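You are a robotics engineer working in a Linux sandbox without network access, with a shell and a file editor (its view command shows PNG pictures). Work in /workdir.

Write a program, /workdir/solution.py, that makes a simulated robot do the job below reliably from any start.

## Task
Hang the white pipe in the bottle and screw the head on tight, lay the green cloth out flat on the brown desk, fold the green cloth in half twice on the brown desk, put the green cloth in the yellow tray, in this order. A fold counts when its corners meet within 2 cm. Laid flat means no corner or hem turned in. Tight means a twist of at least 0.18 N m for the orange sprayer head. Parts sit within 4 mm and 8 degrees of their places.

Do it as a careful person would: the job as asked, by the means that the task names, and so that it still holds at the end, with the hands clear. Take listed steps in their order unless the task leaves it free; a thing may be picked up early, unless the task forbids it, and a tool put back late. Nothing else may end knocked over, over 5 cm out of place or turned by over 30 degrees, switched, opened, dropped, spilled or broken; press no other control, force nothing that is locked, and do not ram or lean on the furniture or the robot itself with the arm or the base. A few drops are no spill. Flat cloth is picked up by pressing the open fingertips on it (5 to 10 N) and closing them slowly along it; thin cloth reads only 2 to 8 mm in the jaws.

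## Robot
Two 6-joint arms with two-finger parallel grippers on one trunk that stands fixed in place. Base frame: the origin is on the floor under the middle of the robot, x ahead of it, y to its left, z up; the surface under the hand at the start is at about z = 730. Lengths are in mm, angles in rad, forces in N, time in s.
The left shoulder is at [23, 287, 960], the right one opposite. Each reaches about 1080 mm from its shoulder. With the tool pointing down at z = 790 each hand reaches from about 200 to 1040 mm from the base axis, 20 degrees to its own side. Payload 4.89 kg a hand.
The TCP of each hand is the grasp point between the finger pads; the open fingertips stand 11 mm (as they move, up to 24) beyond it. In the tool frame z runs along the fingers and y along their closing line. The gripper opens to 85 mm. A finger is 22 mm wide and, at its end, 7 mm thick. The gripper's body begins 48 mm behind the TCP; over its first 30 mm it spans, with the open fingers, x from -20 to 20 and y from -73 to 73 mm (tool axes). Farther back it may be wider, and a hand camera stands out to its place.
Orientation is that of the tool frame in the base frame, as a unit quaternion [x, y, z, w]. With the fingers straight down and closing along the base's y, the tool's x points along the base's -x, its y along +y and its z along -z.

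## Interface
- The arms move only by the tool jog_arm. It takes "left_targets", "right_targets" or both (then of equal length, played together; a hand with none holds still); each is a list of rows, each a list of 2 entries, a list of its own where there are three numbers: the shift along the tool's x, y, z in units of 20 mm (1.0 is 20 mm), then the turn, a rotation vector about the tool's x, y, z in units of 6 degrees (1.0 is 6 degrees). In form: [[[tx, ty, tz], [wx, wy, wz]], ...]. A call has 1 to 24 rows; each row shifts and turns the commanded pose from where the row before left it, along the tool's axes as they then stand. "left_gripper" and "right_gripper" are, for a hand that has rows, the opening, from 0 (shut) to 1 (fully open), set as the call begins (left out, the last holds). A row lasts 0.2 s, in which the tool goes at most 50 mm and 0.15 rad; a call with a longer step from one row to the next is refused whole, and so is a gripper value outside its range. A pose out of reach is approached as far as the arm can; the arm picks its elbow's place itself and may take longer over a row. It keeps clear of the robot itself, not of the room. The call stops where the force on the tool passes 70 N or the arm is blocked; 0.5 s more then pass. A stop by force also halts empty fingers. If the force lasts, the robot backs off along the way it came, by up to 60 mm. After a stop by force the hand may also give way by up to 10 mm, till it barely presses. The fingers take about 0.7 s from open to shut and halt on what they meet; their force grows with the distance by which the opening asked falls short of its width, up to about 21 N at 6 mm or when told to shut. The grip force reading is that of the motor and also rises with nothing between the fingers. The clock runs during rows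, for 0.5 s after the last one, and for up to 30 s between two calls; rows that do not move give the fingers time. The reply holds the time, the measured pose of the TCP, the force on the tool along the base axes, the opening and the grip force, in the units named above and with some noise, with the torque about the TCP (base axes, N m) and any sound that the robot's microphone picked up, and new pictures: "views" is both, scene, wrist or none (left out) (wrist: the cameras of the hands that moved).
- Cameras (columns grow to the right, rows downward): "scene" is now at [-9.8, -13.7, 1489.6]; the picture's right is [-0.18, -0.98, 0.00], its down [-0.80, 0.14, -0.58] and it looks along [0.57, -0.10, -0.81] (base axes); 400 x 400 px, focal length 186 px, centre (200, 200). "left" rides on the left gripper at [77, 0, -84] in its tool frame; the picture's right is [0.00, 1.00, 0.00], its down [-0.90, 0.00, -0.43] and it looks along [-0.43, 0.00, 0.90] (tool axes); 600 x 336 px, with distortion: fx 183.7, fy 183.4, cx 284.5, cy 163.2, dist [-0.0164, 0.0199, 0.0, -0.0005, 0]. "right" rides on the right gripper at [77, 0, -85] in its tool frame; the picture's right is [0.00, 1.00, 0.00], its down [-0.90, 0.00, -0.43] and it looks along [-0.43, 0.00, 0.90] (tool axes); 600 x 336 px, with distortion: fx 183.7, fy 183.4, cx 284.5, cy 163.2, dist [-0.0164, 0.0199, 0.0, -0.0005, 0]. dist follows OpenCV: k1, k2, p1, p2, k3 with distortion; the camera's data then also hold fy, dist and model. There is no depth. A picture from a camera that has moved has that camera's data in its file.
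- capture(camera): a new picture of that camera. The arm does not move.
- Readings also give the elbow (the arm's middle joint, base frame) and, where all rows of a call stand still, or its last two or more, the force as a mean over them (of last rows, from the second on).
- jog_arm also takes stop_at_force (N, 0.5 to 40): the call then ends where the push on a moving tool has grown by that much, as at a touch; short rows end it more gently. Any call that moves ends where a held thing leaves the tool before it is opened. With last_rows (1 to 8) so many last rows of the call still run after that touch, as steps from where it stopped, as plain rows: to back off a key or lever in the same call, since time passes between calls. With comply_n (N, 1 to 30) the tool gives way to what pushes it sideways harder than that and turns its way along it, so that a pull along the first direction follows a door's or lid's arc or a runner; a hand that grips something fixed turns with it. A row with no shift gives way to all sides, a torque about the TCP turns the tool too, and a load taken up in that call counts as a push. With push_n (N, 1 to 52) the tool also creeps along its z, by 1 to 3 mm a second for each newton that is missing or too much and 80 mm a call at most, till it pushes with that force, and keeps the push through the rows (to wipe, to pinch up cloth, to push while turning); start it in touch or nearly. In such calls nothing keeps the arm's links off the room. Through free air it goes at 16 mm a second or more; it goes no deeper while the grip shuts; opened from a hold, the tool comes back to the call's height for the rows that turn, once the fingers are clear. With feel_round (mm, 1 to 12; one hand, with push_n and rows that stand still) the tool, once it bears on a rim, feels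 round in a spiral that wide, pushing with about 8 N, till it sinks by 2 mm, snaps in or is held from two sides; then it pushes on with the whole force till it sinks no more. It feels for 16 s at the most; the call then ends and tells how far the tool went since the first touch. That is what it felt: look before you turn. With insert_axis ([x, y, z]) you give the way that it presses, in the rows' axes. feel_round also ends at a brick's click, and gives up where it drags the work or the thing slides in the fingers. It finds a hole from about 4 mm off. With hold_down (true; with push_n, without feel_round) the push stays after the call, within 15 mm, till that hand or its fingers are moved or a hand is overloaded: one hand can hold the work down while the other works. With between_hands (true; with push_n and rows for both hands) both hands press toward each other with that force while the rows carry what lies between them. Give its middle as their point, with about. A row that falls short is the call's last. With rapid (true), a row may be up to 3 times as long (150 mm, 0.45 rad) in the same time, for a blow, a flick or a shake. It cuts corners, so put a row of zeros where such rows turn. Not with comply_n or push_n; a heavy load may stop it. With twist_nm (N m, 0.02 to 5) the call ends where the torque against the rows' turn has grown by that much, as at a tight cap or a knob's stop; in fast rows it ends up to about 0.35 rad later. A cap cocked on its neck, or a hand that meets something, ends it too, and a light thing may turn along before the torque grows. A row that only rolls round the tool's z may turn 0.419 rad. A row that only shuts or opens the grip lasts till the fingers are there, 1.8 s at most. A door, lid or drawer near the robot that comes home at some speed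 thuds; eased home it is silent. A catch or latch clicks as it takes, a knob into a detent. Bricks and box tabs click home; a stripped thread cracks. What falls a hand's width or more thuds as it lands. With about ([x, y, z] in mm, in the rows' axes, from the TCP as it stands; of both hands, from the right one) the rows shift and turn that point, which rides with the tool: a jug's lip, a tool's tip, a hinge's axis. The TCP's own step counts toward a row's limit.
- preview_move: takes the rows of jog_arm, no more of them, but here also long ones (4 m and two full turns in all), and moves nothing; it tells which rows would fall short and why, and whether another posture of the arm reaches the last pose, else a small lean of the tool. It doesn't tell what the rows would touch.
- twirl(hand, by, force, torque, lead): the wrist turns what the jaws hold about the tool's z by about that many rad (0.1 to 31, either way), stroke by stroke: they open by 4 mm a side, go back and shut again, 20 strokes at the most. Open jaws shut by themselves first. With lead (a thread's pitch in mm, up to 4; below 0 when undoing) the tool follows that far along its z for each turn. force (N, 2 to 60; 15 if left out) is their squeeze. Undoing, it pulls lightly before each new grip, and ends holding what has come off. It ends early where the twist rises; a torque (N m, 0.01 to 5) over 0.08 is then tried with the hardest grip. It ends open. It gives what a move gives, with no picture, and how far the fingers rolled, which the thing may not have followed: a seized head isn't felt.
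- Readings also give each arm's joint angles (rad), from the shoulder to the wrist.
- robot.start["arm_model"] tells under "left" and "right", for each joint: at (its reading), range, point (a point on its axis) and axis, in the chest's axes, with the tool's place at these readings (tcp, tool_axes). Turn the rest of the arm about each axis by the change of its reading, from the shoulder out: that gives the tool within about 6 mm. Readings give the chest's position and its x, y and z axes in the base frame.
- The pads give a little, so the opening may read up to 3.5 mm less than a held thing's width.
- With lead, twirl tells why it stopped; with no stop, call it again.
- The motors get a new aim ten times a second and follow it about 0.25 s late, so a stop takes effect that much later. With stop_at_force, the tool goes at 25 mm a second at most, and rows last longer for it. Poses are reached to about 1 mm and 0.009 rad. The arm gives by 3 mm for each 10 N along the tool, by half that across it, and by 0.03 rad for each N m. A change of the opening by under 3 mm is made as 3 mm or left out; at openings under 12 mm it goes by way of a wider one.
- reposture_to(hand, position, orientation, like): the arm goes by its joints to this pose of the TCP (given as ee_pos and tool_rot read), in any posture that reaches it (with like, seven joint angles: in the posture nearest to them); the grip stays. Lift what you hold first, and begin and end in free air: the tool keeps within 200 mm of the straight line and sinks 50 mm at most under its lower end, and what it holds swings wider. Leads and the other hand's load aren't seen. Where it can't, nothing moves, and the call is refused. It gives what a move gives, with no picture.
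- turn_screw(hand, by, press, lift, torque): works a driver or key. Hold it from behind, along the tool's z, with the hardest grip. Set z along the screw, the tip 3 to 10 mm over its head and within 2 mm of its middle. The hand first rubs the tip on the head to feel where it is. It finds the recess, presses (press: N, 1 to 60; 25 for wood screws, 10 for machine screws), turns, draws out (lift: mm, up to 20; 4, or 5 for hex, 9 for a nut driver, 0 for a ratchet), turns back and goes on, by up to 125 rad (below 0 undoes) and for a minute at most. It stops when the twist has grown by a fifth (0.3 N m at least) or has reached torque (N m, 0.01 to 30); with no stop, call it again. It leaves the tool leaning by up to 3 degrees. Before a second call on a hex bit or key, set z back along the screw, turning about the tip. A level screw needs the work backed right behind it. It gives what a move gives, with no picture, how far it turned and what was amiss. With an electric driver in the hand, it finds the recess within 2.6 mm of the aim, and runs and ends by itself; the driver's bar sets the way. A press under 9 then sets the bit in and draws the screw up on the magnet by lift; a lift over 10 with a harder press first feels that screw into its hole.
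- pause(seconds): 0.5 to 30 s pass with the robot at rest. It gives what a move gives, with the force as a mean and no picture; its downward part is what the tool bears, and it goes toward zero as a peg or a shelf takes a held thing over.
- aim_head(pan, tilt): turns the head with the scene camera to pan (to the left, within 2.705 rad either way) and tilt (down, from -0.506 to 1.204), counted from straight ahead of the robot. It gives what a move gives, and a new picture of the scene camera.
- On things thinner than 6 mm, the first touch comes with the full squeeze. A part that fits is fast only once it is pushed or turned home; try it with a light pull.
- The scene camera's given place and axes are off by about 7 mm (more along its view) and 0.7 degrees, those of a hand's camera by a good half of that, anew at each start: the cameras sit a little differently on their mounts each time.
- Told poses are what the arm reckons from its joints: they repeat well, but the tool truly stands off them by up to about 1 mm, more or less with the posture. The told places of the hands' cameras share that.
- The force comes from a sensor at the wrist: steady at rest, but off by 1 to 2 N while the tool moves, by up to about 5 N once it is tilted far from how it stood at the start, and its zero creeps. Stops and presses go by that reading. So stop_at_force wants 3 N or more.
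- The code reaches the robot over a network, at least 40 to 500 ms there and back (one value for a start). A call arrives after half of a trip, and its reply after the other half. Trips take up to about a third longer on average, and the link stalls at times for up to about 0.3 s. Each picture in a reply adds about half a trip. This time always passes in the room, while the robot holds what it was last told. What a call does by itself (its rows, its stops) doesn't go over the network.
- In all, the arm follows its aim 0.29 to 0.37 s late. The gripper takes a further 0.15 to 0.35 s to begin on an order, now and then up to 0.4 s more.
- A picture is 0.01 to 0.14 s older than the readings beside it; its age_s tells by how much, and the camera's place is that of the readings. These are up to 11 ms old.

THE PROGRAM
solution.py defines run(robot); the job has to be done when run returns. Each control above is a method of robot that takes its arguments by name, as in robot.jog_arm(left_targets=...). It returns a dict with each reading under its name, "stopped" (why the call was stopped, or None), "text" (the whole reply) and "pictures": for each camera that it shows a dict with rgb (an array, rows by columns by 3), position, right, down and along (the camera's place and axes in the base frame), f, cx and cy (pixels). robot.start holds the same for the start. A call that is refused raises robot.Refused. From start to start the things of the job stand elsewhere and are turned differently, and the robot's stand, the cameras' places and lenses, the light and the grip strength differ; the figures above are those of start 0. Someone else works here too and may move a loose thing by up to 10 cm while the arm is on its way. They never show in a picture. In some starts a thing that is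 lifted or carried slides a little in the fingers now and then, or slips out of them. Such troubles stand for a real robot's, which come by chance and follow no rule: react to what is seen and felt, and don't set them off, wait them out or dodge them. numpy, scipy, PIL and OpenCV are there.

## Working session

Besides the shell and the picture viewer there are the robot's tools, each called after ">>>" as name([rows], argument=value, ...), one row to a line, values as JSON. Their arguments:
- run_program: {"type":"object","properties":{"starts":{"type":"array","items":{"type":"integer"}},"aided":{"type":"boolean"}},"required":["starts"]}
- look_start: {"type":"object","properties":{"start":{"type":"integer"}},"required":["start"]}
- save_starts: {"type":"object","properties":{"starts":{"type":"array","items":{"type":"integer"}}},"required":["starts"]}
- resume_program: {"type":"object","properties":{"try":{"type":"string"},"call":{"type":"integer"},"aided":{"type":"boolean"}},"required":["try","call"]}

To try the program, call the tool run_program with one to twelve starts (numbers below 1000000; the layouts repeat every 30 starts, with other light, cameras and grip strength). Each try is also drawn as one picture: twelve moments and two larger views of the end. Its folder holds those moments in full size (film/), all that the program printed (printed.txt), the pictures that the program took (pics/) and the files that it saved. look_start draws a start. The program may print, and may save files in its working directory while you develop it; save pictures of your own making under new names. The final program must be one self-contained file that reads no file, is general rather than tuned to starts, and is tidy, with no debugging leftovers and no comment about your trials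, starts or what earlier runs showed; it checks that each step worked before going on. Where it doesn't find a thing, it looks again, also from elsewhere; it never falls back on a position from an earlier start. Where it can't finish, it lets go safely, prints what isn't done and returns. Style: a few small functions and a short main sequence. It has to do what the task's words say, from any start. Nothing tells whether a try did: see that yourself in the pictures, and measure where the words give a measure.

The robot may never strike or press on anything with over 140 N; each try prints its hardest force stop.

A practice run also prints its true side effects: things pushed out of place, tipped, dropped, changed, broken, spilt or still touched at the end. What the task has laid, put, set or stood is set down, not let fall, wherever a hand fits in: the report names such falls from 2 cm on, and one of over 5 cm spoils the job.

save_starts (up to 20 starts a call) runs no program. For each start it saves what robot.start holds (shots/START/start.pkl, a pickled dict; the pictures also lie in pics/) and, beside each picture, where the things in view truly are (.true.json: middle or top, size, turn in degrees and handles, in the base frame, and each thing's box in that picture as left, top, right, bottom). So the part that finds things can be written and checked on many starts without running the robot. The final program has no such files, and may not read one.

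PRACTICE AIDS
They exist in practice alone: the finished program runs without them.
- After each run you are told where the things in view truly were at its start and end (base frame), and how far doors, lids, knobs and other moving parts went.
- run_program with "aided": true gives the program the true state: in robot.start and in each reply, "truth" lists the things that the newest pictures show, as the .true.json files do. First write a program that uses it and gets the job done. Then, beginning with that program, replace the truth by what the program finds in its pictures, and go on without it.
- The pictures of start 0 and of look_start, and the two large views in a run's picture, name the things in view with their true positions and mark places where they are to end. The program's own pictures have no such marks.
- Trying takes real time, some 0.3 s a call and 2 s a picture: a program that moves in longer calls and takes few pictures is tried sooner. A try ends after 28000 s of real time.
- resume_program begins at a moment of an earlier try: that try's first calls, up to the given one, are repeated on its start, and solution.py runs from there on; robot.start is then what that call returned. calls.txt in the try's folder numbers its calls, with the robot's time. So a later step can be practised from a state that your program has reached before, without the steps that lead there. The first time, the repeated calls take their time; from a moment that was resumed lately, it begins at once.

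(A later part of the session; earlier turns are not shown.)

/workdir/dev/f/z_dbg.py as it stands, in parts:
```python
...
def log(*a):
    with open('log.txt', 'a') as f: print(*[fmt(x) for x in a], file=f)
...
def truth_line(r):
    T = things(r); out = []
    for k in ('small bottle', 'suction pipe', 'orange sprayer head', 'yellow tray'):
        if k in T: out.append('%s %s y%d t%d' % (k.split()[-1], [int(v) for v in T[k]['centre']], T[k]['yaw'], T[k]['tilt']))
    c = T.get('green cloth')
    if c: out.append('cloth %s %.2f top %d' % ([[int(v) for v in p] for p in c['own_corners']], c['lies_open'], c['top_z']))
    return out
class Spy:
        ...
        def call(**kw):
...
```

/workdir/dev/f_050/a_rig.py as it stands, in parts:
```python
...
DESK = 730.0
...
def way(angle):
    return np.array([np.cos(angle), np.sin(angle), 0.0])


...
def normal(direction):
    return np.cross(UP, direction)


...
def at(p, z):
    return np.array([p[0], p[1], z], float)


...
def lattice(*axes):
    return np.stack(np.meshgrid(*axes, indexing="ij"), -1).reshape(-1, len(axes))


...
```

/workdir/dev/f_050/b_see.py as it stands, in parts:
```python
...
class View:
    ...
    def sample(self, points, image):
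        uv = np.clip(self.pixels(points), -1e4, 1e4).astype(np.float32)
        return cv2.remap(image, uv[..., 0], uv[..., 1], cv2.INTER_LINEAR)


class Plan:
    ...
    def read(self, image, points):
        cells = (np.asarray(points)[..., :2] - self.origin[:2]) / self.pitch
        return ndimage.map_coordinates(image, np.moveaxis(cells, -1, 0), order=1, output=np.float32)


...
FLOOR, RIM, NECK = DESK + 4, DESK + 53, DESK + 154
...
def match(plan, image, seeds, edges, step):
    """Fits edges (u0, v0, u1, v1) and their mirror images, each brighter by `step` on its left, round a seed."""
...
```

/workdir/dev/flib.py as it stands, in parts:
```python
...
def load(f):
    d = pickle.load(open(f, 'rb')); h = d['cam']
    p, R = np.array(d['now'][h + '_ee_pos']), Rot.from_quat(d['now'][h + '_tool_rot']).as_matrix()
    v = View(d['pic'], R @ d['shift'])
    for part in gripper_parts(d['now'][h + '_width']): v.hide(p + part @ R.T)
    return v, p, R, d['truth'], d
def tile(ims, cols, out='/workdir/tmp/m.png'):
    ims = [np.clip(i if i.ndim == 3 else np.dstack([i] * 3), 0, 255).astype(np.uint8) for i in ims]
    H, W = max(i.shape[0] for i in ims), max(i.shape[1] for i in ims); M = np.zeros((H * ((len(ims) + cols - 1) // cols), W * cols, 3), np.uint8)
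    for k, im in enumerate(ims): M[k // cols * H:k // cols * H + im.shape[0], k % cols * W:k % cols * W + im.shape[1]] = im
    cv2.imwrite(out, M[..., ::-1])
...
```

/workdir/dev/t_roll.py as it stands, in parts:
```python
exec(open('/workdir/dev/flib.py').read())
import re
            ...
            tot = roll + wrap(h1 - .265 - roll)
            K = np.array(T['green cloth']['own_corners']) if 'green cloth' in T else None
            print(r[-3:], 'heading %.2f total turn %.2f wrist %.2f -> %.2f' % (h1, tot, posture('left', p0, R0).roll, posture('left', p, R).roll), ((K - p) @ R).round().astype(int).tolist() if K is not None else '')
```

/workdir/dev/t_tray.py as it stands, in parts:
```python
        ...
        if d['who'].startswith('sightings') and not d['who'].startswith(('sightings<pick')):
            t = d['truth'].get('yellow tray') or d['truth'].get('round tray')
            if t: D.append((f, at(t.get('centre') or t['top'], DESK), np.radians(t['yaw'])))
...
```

```bash
cd /workdir/dev; python3 kc.py 050; python3 s.py 050 f | grep -oE '^[0-9]+:| P max[0-9]+|T max.*?t[0-9]+ \[|END max[0-9]+ t[0-9]+' | tr '\n' ' ' | sed 's/ \([0-9][0-9][0-9]:\)/\n\1/g' | cut -c1-200; diff f_050/d_cloth.py f/d_cloth.py | tail -60
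```

```text
222 se  4/ 8(12) | cl  4/ 8(12) | gr  4/ 2( 7) z-0 w4.0 | pu  3/ 0( 4) z-1 w4.0 | pu  2/ 0( 3) z-1 w4.0 | pu  2/ 0( 3) z-1 w4.0 | pu  2/ 0( 3) z-1 w4.0 | pu  3/ 1( 3) z-1 w4.0 | un  4/ 0( 6) | wi  7/ 4( 9)
223 se  9/24(14) | cl 17/30( 8) | gr 27/11(17) z-3 w4.8 | pu  7/26(16) z-10 w4.4 | pu  5/26(17) z-10 w4.4 | pu  5/26(17) z-9 w4.4 | pu 11/24(16) z-9 w4.4 | un 21/ 8(26) | wi 24/16(31)
224 se  1/13(10) | cl  1/13(10) | gr  2/ 2( 8) z1 w4.3 | pu  2/ 1( 6) z0 w4.3 | pu  2/ 0( 6) z0 w4.3 | pu  1/ 1( 6) z0 w4.3 | pu  2/ 0( 6) z1 w4.3 | pu  2/ 0( 6) z0 w4.3 | un  5/ 1( 6) | wi  8/ 8(11)
226 se 15/ 9( 6) | cl 15/ 9( 6) | gr 16/ 3( 5) z-1 w4.0 | pu 13/ 8( 6) z-4 w4.0 | pu 12/ 7( 5) z-4 w4.0 | pu 12/ 8( 6) z-4 w4.0 | pu 13/ 6( 5) z-3 w4.0 | un 14/ 6( 7) | wi 21/ 4( 5)
227 se  7/ 5(14) | cl  7/ 5(14) | gr  8/ 2( 7) z-0 w4.4 | pu  8/ 2( 4) z-1 w3.9 | pu  4/ 2( 5) z-1 w3.9 | pu  4/ 2( 4) z-2 w3.9 | pu  4/ 2( 4) z-1 w3.9 | pu  4/ 1( 4) z-1 w3.9 | un  6/ 1( 7) | wi 10/ 5( 9)
228 se  7/10(15) | cl  7/10(15) | gr 10/ 4(21) z-0 w4.9 | pu  9/ 5(19) z0 w4.5 | pu 13/ 6(19) z-1 w4.5 | pu 15/ 5(20) z-1 w4.5 | pu 15/ 4(20) z-0 w4.5 | pu 15/ 4(21) z-1 w4.5 | un 16/ 0(14) | wi 16/ 7(21)
229 se  4/18( 9) | cl  4/18( 9) | gr  9/ 4(21) z-1 w4.4 | pu  3/ 8(22) z-2 w4.4 | pu  7/ 8(22) z-2 w4.4 | pu  8/ 7(21) z-3 w4.4 | pu  8/ 6(21) z-2 w4.4 | un 13/ 3(21) | wi 17/12(26)
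230 se  4/15( 8) | cl 17/26( 8) | gr 24/22(27) z-9 w3.9 | pu 13/26(25) z-8 w3.6 | pu 15/104(166) z-47 w3.6 | pu 15/104(167) z-47 w3.6 | pu 29/95(153) z-42 w3.6 | pu 70/18(121) z-5 w3.6 | un 78/10(121) | wi 86/12(145)
231 se  6/ 8( 7) | cl  6/ 8( 7) | gr  7/ 4( 7) z1 w4.5 | pu  4/ 6( 5) z1 w4.0 | pu  4/ 5( 5) z1 w4.0 | pu  4/ 5( 4) z1 w4.0 | pu  5/ 4( 4) z1 w4.0 | un  6/ 4( 4) | wi 15/ 5( 9)
233 se  5/ 8(10) | cl  5/ 8(10) | gr  8/ 4(14) z0 w4.5 | pu  5/ 6(14) z1 w4.5 | pu  6/ 6(14) z1 w4.5 | pu  6/ 6(14) z2 w4.5 | pu  7/ 4(14) z2 w4.5 | un 12/ 2(18) | wi 14/10(23)
222:  P max11 END max14 t35
223:  P max13 END max44 t26
224:  P max10 END max17 t23
225:  P max49
226:  P max17 END max22 t39
227:  P max10 END max15 t29
228:  P max11 END max29 t30
229:  P max11 END max34 t32
230:  P max10 END max158 t76
231:  P max10 END max21 t26
232:
233:  P max8 END max29 t29 
389c391,392
<         angle, pivot = max(wrap(bearing(ahead) - 1.05), 0), middle - 90 * normal(ahead)
---
>         angle, pivot = wrap(bearing(ahead) - 1.05), middle - 90 * normal(ahead)
>         angle *= angle > 0.2
391c394
<         run = max((edge + 31 - corner[1]) / onward[1], 0)
---
>         run = max((edge + 29 - corner[1]) / onward[1], 0)
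405c408
<                  for s, z, lean in ((50, 420, 0), (128, 300, 0), (128, 192, 0), (-68, 16, 0.35))]
---
>                  for s, z, lean in ((50, 420, 0), (128, 300, 0), (128, 192, 0), LAST())]
408c411
<             log('! slant%.2f' % slant)  #dbg
---
>             log('! slant%.2f V%d' % (slant, VAR()))  #dbg
412a416,426
> def take_out(rig, cloth, tray):
>     """Carries the cloth from the tray back to the desk."""
>     spot = min(cloth.points, key=lambda p: dist(p, tray.place + (tray.place - tray.neck) / 5))
>     R = tool_down(bearing(tray.place - tray.neck))
>     rig.go("left", at(spot, ABOVE), R)
>     pinch(rig, {"left": (spot, R)})
>     route = [at(spot, 1180), at(BENCH, 1100), at(BENCH + 120 * Y, TOUCH + 30)]
>     rig.travel({"left": [(p, R) for p in route]}, step=25)
>     rig.let_go(["left"])
> 
> 
413a428
>     corner, ahead = corners_over_edge(rig, stack, -X, edge)
415,418c430,435
<     tray.slide([500, -60])
<     rig.go("right", [380, -400, 1100], tool_down(np.pi))
<     corner, inward = corners_over_edge(rig, stack, edge)
<     width = clamp(rig, corner, inward, edge)
---
>     tray.slide([495, -25])
>     rig.go("right", [380, -400, 1200], tool_down(np.pi))
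>     corner, ahead = corners_over_edge(rig, survey(rig, corner - 30 * Y, 230), ahead, edge)
>     inward = -unit(ahead + normal(ahead))
>     heading = bearing(normal(inward))
>     width = clamp(rig, corner, inward, edge, heading)
422,424c439,440
<     p, heading = rig.place("left"), bearing(-normal(inward))
<     rise = [(at(p + s * inward, TOUCH + z), tool_down(heading, -lean * inward))
<             for s, z, lean in ((15, 50, 0.6), (120, 170, 0), (160, 230, 0), (160, 420, 0))]
---
>     rise = [(at(rig.place("left") + s * inward, TOUCH + z), tool_down(heading - spin, -lean * inward))
>             for s, z, lean, spin in ((20, 65, 0.6, 0), (115, 170, 0, 0.6), (155, 230, 0, 0.9), (155, 420, 0, 0.9))]
433,434c449,454
<     rig.go("left", at(rig.place("left"), ABOVE + 30))
<     rig.look_from('left', at(tray.place, 1080)); offs('T', X, Y); in_tray()  #dbg
---
>     rig.go("left", at(rig.place("left"), ABOVE + 20), over[1])
>     cloth = survey(rig, tray.place, 350)
>     offs('T', X, Y); log('! [%dx%d g%d]' % (*cloth.box()[3:], cloth.gap()))  #dbg
>     if max(cloth.box()[3:]) > STRIP + 27 or cloth.gap() > 35 or dist(cloth.middle, tray.place) > 70:
>         take_out(rig, cloth, tray)
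>         raise Trouble("the cloth did not land neatly in the tray")
```

```bash
cd /workdir/dev; cat > t_in2.py <<'E'
exec(open('/workdir/dev/flib.py').read())
ims = []
for r in sorted(glob.glob('/workdir/runs/%s_start*' % sys.argv[1])):
    for f in sorted(glob.glob(r + '/c*.pkl'))[::-1]:
        d = pickle.load(open(f, 'rb'))
        if d['who'].startswith('survey<put_in_tray'):
            v, p, R, T, d = load(f)
            if 'yellow tray' not in T or 'small bottle' not in T: break
            t = T['yellow tray']; c = at(t['centre'], DESK); a = np.radians(t['yaw']); b = at(T['small bottle']['centre'], DESK)
            u, w = (s * np.sign(s @ (b - c)) for s in (way(a), normal(way(a))))
            K = np.array(T['green cloth']['own_corners'])
            print(r[-3:], 'hand', np.cross(u, w)[2], 'bottle', np.round([(b - c) @ u, (b - c) @ w]), 'K', np.round([(K.mean(0) - c) @ u, (K.mean(0) - c) @ w]), t['size'])
            g = lattice(np.arange(-150, 150, 1.), np.arange(-130, 130, 1.)).reshape(300, 260, 2)
            im = v.sample(at(c, FLOOR + 4) + g[..., :1] * u + g[..., 1:] * w, v.rgb).astype(np.float32)
            im = np.ascontiguousarray(np.clip(im * 130 / np.median(im.max(2)), 0, 255).astype(np.uint8))
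            cv2.putText(im, r[-3:], (2, 12), 0, .4, (255, 255, 255))
            for k in K: cv2.circle(im, (int((k - c) @ w + 130), int((k - c) @ u + 150)), 2, (255, 0, 0), -1)
            ims.append(im); break
tile(ims, 6)
E
python3 t_in2.py 051
```

```text
234 hand 1.0 bottle [82. 53.] K [ 34. -76.] [270.0, 226.0, 53.0]
235 hand 1.0 bottle [80. 55.] K [ 42. -73.] [270.0, 226.0, 53.0]
236 hand 1.0 bottle [79. 56.] K [ 33. -73.] [270.0, 226.0, 53.0]
237 hand 1.0 bottle [82. 55.] K [ 39. -79.] [270.0, 226.0, 53.0]
238 hand 1.0000000000000002 bottle [81. 54.] K [  8. -90.] [270.0, 226.0, 53.0]
239 hand -1.0 bottle [15. 22.] K [ -7. -32.] [270.0, 226.0, 53.0]
240 hand 1.0 bottle [78. 55.] K [ 30. -77.] [270.0, 226.0, 53.0]
241 hand 1.0 bottle [79. 56.] K [ 38. -71.] [270.0, 226.0, 53.0]
242 hand 1.0 bottle [81. 56.] K [ 43. -73.] [270.0, 226.0, 53.0]
243 hand 0.9999999999999999 bottle [80. 53.] K [ 37. -74.] [270.0, 226.0, 53.0]
244 hand 1.0 bottle [79. 56.] K [ 27. -80.] [270.0, 226.0, 53.0]
245 hand 1.0 bottle [79. 58.] K [ 37. -81.] [270.0, 226.0, 53.0]
```

View /workdir/tmp/m.png

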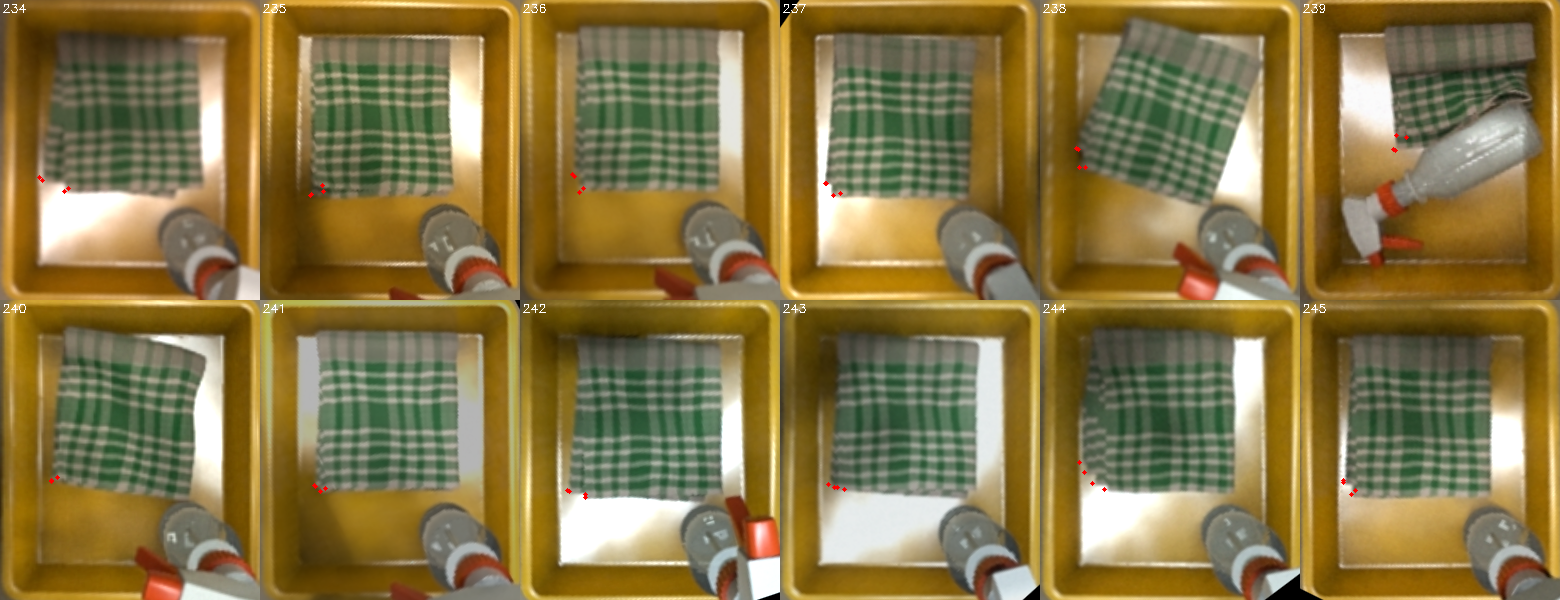

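```bash
cd /workdir/dev; ls ../runs/051_start234 | head -20 | tr '\n' ' '; cat > moved.py <<'E'
import glob,re,json,numpy as np
for r in sorted(glob.glob('/workdir/runs/0[45]*_start*')):
    try: L=open(r+'/log.txt').read().split('\n')
    except Exception: continue
    last={}; call=''; out=[]
    for l in L:
        if l.startswith('#'): call=l
        if not l.strip().startswith('='): continue
        P={k:np.array(json.loads(v),float) for k,v in re.findall(r'(bottle|pipe|head|tray) (\[[^\]]*\])',l)}
        m=re.search(r'cloth (\[\[.*?\]\])',l)
        if m: P['cloth']=np.array(json.loads(m.group(1)),float).mean(0)
        for k,p in P.items():
            if k in last and np.linalg.norm((p-last[k])[:2])>20 and abs(p[2]-last[k][2])<3:
                w=call.split()
                who=w[2] if len(w)>2 else ''
                if not re.match('slide|fling|drag|trail|hold_up|shove|fold_|put_in|put_back|stand_up|capture',who) and 'slide<' not in who[:8] and not (k in('pipe','head') and p[2]>800): out.append('%s %s %s %d'%(w[0],who[:30],k,np.linalg.norm(p-last[k])))
            last[k]=p
    if out: print(r[14:],' | '.join(out)[:300])
E
python3 moved.py | tail -50
```

```text
c004.pkl c007.pkl c018.pkl c021.pkl c024.pkl c027.pkl c030.pkl c038.pkl c043.pkl c047.pkl c056.pkl c059.pkl c062.pkl c065.pkl c073.pkl c126.pkl c128.pkl c130.pkl c133.pkl c135.pkl 040_start10 #109 arc<fold_twice cloth 150
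040_start11 #77 pinch_all<scoop<fold_twice cloth 22
040_start5 #78 pinch_all<scoop<fold_twice cloth 23
045_start8 #6 steer cloth 285 | #7 steer cloth 232
047_start8 #17 l cloth 400
049_start213 #193 smooth_corners<lay_flat<put_aw cloth 62 | #559 smooth_corners<lay_flat<put_aw cloth 76 | #631 smooth_corners<lay_flat<put_aw cloth 69
049_start216 #410 smooth_corners<lay_flat<put_aw cloth 62
049_start219 #186 smooth_corners<lay_flat<put_aw cloth 42
049_start220 #352 smooth_corners<lay_flat<put_aw cloth 67 | #620 smooth_corners<lay_flat<put_aw cloth 72 | #930 smooth_corners<lay_flat<put_aw cloth 71
049_start221 #375 let_go<lay_flat<put_away_cloth cloth 20 | #392 smooth_corners<lay_flat<put_aw cloth 68
050_start223 #8 fly<slide head 51 | #9 fly<slide head 33
051_start242 #11 fly<slide head 64
```

```bash
cd /workdir/dev; cat ../runs/0{49,50,51}_start*/log.txt | grep -oE 'stopped[^;]{0,150}' | sed -E 's/[0-9.]+/N/g' | sort | uniq -c | sort -rn | head; grep -hE 'its limit|blocked|left the tool' ../runs/0{49,50,51}_start*/log.txt | cut -c1-330 | head -30; cat ../runs/0{49,50,51}_start*/log.txt | grep -E 'out of reach|short|would meet' | awk '{print $3}' | sort | uniq -c | sort -rn | head -20
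```

```text
    577 stopped in row N (right hand): the force on the tool changed by as much as was asked
    565 stopped in row N (left hand): the force on the tool changed by as much as was asked
     34 stopped in row N (right hand): the torque grew by the amount asked
      6 stopped in row N (left hand): the force on the tool passed its limit at N N (the readings are from after the stop)
      4 stopped in row N (right hand): it sank and bears again, or is held from two sides
      3 stopped in row N (right hand): the held thing left the tool
      2 stopped in row N (right hand): the force on the tool passed its limit at N N (the readings are from after the stop)
      2 stopped in row N (right hand): the arm was blocked
      2 stopped in row N (left hand): the held thing left the tool
      1 stopped in row N (right hand): the force on the tool passed its limit at N N (the readings are from after the stop) (hand on the other arm)
#309 t664 press<smooth_corners<lay_flat {'push_n': 8} l [398.8, 295.8, 756.2] F[0, 1, 0] Tz0.01 w0.0 g17 r [413.2, 30.7, 755.5] F[0, 0, 3] Tz0.00 w0.0 g18 stopped in row 2 (left hand): the force on the tool passed its limit at 70 N (the readings are from after the stop); the commanded pose is now the measured one
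#378 t812 press<smooth_corners<lay_flat {'push_n': 8} l [409.9, 305.1, 756.1] F[0, 1, 1] Tz0.01 w0.0 g19 r [413.2, 39.2, 755.7] F[0, 0, 2] Tz0.00 w0.0 g18 stopped in row 2 (left hand): the force on the tool passed its limit at 70 N (the readings are from after the stop); the commanded pose is now the measured one
#607 t1390 pinch<pinch_corner<spread {'push_n': 7, 'right_gripper': 0.0} r [414.7, 45.7, 756.4] F[0, 0, 1] Tz0.00 w11.5 g20 stopped in row 3 (right hand): the held thing left the tool; the commanded pose is now the measured one
#278 t659 press<smooth_corners<lay_flat  l [410.8, 309.0, 756.7] F[2, 0, 1] Tz-0.01 w0.0 g23 r [409.1, 48.1, 756.0] F[0, 0, 3] Tz0.01 w0.0 g21 stopped in row 1 (left hand): the force on the tool passed its limit at 70 N (the readings are from after the stop); the commanded pose is now the measured one
#379 t930 trail<unfurl<lay_flat  l [457.5, 380.1, 908.1] F[2, 4, 11] Tz0.40 w2.9 g28 stopped in row 5 (right hand): the force on the tool passed its limit at 84 N (the readings are from after the stop) (hand on the other arm); the commanded pose is now the measured one
#203 t410 pinch<pinch_corner<unfurl {'push_n': 7, 'right_gripper': 0.0} r [554.3, 126.9, 755.9] F[-1, 0, 2] Tz0.03 w1.5 g36 stopped in row 1 (right hand): the held thing left the tool; the commanded pose is now the measured one
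#374 t795 press<smooth_corners<lay_flat {'push_n': 8} l [407.6, 305.9, 755.6] F[0, 0, 2] Tz0.02 w0.0 g29 r [411.8, 42.5, 755.0] F[-1, 0, 3] Tz0.03 w0.0 g28 stopped in row 2 (left hand): the force on the tool passed its limit at 70 N (the readings are from after the stop); the commanded pose is now the measured one
#750 t1920 hold_up<fling<unfurl  l [552.2, 383.0, 1047.0] F[1, 0, 0] Tz0.01 w0.0 g19 r [529.7, 117.7, 1045.5] F[0, -1, 1] Tz0.00 w2.4 g31 stopped in row 24 (left hand): the held thing left the tool; the commanded pose is now the measured one
#821 t2105 pinch<take_tip<unfurl {'push_n': 7, 'left_gripper': 0.0} l [730.7, 374.9, 756.7] F[1, 0, 2] Tz0.00 w2.4 g31 stopped in row 3 (left hand): the held thing left the tool; the commanded pose is now the measured one
#448 t1055 press<smooth_corners<lay_flat {'push_n': 8} l [412.7, 308.2, 755.4] F[-1, 0, -7] Tz0.00 w0.0 g20 r [407.8, 38.3, 756.3] F[0, -1, 1] Tz-0.02 w0.0 g18 stopped in row 2 (left hand): the force on the tool passed its limit at 70 N (the readings are from after the stop); the commanded pose is now the measured one
#278 t676 pinch<pinch_corner<spread {'push_n': 7, 'right_gripper': 0.0} r [442.3, 0.1, 755.2] F[0, 0, 1] Tz0.01 w2.1 g36 stopped in row 1 (right hand): the held thing left the tool; the commanded pose is now the measured one
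#8 t12 fly<slide {'right_gripper': 0.52} r [578.9, -516.2, 931.3] F[0, 0, 1] Tz-0.02 w43.9 g0 the right forearm leant on something, up to 33 N stopped in row 10 (right hand): the arm was blocked; the commanded pose is now the measured one
#9 t13 fly<slide  r [579.2, -515.7, 904.3] F[0, 0, 0] Tz-0.02 w43.9 g0 the right forearm leant on something, up to 30 N stopped in row 3 (right hand): the arm was blocked; the commanded pose is now the measured one
#278 t677 fly<slide<put_in_tray {'right_gripper': 0.52} r [378.2, -105.0, 915.0] F[0, -1, 4] Tz0.00 w44.4 g0 stopped in row 17 (right hand): the force on the tool passed its limit at 70 N (the readings are from after the stop); the commanded pose is now the measured one
#279 t679 fly<slide<put_in_tray  r [382.2, -102.8, 905.4] F[0, 0, 3] Tz-0.01 w44.4 g1 stopped in row 3 (right hand): the force on the tool passed its limit at 72 N (the readings are from after the stop); the commanded pose is now the measured one
#307 t744 put_in_tray<put_away_cloth  l [445.9, -65.4, 913.0] F[0, 0, 0] Tz0.01 w4.0 g34 stopped in row 8 (left hand): the force on the tool passed its limit at 75 N (the readings are from after the stop); the commanded pose is now the measured one
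      9 fling<unfurl<lay_flat
      6 touch_down<pinch<pinch_corner
      6 fling<spread<lay_flat
      6 fling<fold_lengthwise<put_away_cloth
      4 touch_down<pinch<unfurl
      2 trail<unfurl<lay_flat
      2 let_go<unfurl<lay_flat
      1 survey<unfurl<lay_flat
      1 park<trail<unfurl
      1 hold_up<fling<unfurl
      1 hold_up<fling<spread
```

```bash
cd /workdir/dev; grep -l 'press<smooth.*its limit' ../runs/0{49,50,51}_start*/log.txt; grep -h -B5 -A3 '#278 t659 press' ../runs/0{49,50,51}_start*/log.txt | cut -c1-300; grep -h 'smooth_corners' ../runs/051_start23[45]/log.txt | cut -c1-230 | head -30; cat ../runs/051_start*/log.txt | grep -E 'out of reach|short|would meet' | cut -c1-330
```

```text
../runs/049_start212/log.txt
../runs/049_start215/log.txt
../runs/049_start217/log.txt
../runs/049_start221/log.txt
#275 t654 touch_down<press<smooth_corners {'stop_at_force': 4} l [409.5, 308.7, 755.6] F[0, 0, 0] Tz0.00 w0.0 g23 stopped in row 8 (left hand): the force on the tool changed by as much as was asked; the commanded pose now lies on the row's line, as far along as the tool got
      = cloth [[396, 21, 731], [660, 27, 742], [670, 334, 731], [396, 333, 731]] 1.00 top 742
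#276 t656 touch_down<press<smooth_corners {'stop_at_force': 4} r [408.7, 48.3, 756.2] F[0, 0, 2] Tz0.02 w0.0 g20 stopped in row 8 (right hand): the force on the tool changed by as much as was asked; the commanded pose now lies on the row's line, as far along as the tool got
      = cloth [[397, 20, 731], [660, 27, 742], [670, 334, 731], [396, 333, 731]] 1.00 top 742
#277 t658 press<smooth_corners<lay_flat {'push_n': 8} l [410.3, 308.7, 755.4] F[2, 0, 25] Tz-0.02 w0.0 g23 r [408.6, 48.4, 756.0] F[-1, 0, 4] Tz0.01 w0.0 g21
#278 t659 press<smooth_corners<lay_flat  l [410.8, 309.0, 756.7] F[2, 0, 1] Tz-0.01 w0.0 g23 r [409.1, 48.1, 756.0] F[0, 0, 3] Tz0.01 w0.0 g21 stopped in row 1 (left hand): the force on the tool passed its limit at 70 N (the readings are from after the stop); the commanded pose is now the measured o
      = cloth [[397, 20, 731], [660, 27, 742], [670, 334, 731], [395, 333, 731]] 1.00 top 742
#279 t662 touch_down<press<smooth_corners {'left_gripper': 0.0, 'right_gripper': 0.0} l [654.3, 311.4, 775.6] F[0, 0, 0] Tz0.00 w0.0 g24 r [652.7, 43.7, 777.3] F[0, 0, 1] Tz0.02 w0.0 g21
      = cloth [[396, 20, 731], [660, 27, 742], [670, 334, 731], [396, 333, 731]] 1.00 top 742
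#198 t402 inspect_corners<smooth_corners<lay_flat {'left_gripper': 1.0, 'right_gripper': 1.0} l [719.5, 180.8, 880.0] F[0, -1, -1] Tz0.02 w85.0 g0 r [407.7, 144.6, 879.9] F[0, -1, 0] Tz0.01 w85.0 g0
#199 capture left inspect_corners<smooth_corners<lay_flat
#200 capture right inspect_corners<smooth_corners<lay_flat
#201 t408 touch_down<press<smooth_corners {'left_gripper': 0.0, 'right_gripper': 0.0} l [687.3, 297.6, 775.8] F[0, -1, -1] Tz0.02 w0.0 g16 r [415.6, 266.8, 777.7] F[-1, -1, 1] Tz0.02 w0.0 g20
#202 t410 touch_down<press<smooth_corners {'stop_at_force': 4} l [687.5, 297.6, 755.6] F[0, -1, 1] Tz0.01 w0.0 g16 stopped in row 8 (left hand): the force on the tool changed by as much as was asked; the commanded pose now lies on
#203 t412 touch_down<press<smooth_corners {'stop_at_force': 4} r [415.9, 266.3, 755.6] F[-1, -1, 1] Tz0.00 w0.0 g20 stopped in row 8 (right hand): the force on the tool changed by as much as was asked; the commanded pose now lies 
#204 t413 press<smooth_corners<lay_flat  l [687.5, 297.6, 755.3] F[-1, -2, 5] Tz0.00 w0.0 g16 r [415.6, 266.3, 755.3] F[-1, 0, 6] Tz-0.01 w0.0 g21
#205 t414 press<smooth_corners<lay_flat  l [687.6, 297.4, 812.7] F[0, -1, -2] Tz0.00 w0.0 g16 r [415.4, 266.4, 812.0] F[-1, -1, 0] Tz0.00 w0.0 g20
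#206 t417 touch_down<press<smooth_corners {'left_gripper': 0.0, 'right_gripper': 0.0} l [705.2, 62.3, 776.1] F[0, 0, -1] Tz0.02 w0.0 g15 r [459.6, 28.2, 778.5] F[-1, 0, 1] Tz-0.01 w0.0 g20
#207 t419 touch_down<press<smooth_corners {'stop_at_force': 4} l [705.7, 62.7, 755.5] F[0, 0, 1] Tz0.02 w0.0 g15 stopped in row 8 (left hand): the force on the tool changed by as much as was asked; the commanded pose now lies on t
#208 t422 touch_down<press<smooth_corners {'stop_at_force': 4} r [460.2, 28.5, 755.7] F[0, -1, 1] Tz0.00 w0.0 g20 stopped in row 8 (right hand): the force on the tool changed by as much as was asked; the commanded pose now lies on
#209 t422 press<smooth_corners<lay_flat  l [705.7, 62.6, 755.2] F[-1, 0, 5] Tz0.01 w0.0 g16 r [460.2, 28.6, 755.5] F[-2, -2, 8] Tz0.00 w0.0 g20
#210 t424 press<smooth_corners<lay_flat  l [705.5, 62.4, 812.6] F[0, 0, -1] Tz-0.01 w0.0 g16 r [459.5, 27.1, 812.3] F[-1, -1, -1] Tz-0.02 w0.0 g20
#211 t426 inspect_corners<smooth_corners<lay_flat {'left_gripper': 1.0, 'right_gripper': 1.0} l [720.0, 181.3, 879.6] F[0, -1, -1] Tz0.00 w85.3 g0 r [408.5, 144.9, 879.8] F[-1, -1, 0] Tz-0.01 w85.3 g0
#212 capture left inspect_corners<smooth_corners<lay_flat
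#213 capture right inspect_corners<smooth_corners<lay_flat
#210 t447 inspect_corners<smooth_corners<lay_flat {'left_gripper': 1.0, 'right_gripper': 1.0} l [515.6, 324.2, 880.3] F[0, 0, 0] Tz0.00 w84.8 g0 r [513.9, 12.2, 881.3] F[-1, 0, 0] Tz0.00 w85.2 g0
#211 capture left inspect_corners<smooth_corners<lay_flat
#212 capture right inspect_corners<smooth_corners<lay_flat
#213 t453 touch_down<press<smooth_corners {'left_gripper': 0.0, 'right_gripper': 0.0} l [388.9, 298.9, 777.3] F[1, 0, 0] Tz-0.02 w0.0 g25 r [392.8, 35.8, 776.5] F[-1, 1, 0] Tz0.01 w0.0 g28
#214 t455 touch_down<press<smooth_corners {'stop_at_force': 4} l [389.4, 299.3, 755.9] F[0, 0, 0] Tz-0.02 w0.0 g25 stopped in row 8 (left hand): the force on the tool changed by as much as was asked; the commanded pose now lies on
#215 t458 touch_down<press<smooth_corners {'stop_at_force': 4} r [392.9, 36.0, 756.2] F[-1, 0, 2] Tz0.00 w0.0 g27 stopped in row 8 (right hand): the force on the tool changed by as much as was asked; the commanded pose now lies on
#216 t459 press<smooth_corners<lay_flat  l [389.0, 299.2, 755.9] F[-1, -1, 0] Tz0.00 w0.0 g25 r [393.1, 36.2, 755.8] F[-2, -2, 10] Tz0.01 w0.0 g27
#217 t460 press<smooth_corners<lay_flat  l [388.4, 299.5, 812.2] F[0, 0, 0] Tz-0.01 w0.0 g26 r [392.6, 36.1, 812.5] F[-1, 0, 0] Tz-0.02 w0.0 g27
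#218 t463 touch_down<press<smooth_corners {'left_gripper': 0.0, 'right_gripper': 0.0} l [634.9, 299.1, 777.9] F[0, 0, 0] Tz0.00 w0.0 g25 r [637.2, 28.8, 776.9] F[-1, 0, 0] Tz0.00 w0.0 g28
#219 t466 touch_down<press<smooth_corners {'stop_at_force': 4} l [634.5, 299.5, 755.7] F[0, 0, 2] Tz-0.01 w0.0 g26 stopped in row 8 (left hand): the force on the tool changed by as much as was asked; the commanded pose now lies on
#220 t468 touch_down<press<smooth_corners {'stop_at_force': 4} r [637.4, 28.9, 756.0] F[-1, 1, 2] Tz0.00 w0.0 g27 stopped in row 8 (right hand): the force on the tool changed by as much as was asked; the commanded pose now lies on
#221 t469 press<smooth_corners<lay_flat  l [634.6, 299.4, 755.4] F[-1, 0, 6] Tz-0.01 w0.0 g26 r [637.5, 28.9, 755.8] F[-2, 0, 6] Tz0.01 w0.0 g27
#222 t470 press<smooth_corners<lay_flat  l [634.4, 299.3, 812.2] F[0, 1, 0] Tz-0.01 w0.0 g26 r [637.4, 29.1, 812.3] F[-1, 0, -1] Tz-0.01 w0.0 g27
#223 t472 inspect_corners<smooth_corners<lay_flat {'left_gripper': 1.0, 'right_gripper': 1.0} l [514.6, 323.6, 880.5] F[0, 1, 0] Tz-0.02 w85.2 g0 r [514.7, 9.3, 880.3] F[-1, 0, 0] Tz0.00 w85.2 g0
#184 t379 fling<unfurl<lay_flat {'rapid': 1} l [755.3, 275.4, 1083.8] F[0, 0, 0] Tz-0.01 w2.3 g41 r [749.5, 64.8, 1083.5] F[0, 0, 0] Tz-0.04 w2.3 g41 right hand out of reach, approached as far as the arm can: row 1 (row 1: joint 3 at its end (1 is at the shoulder); short by 5.0 mm and 0.0 rad)
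```

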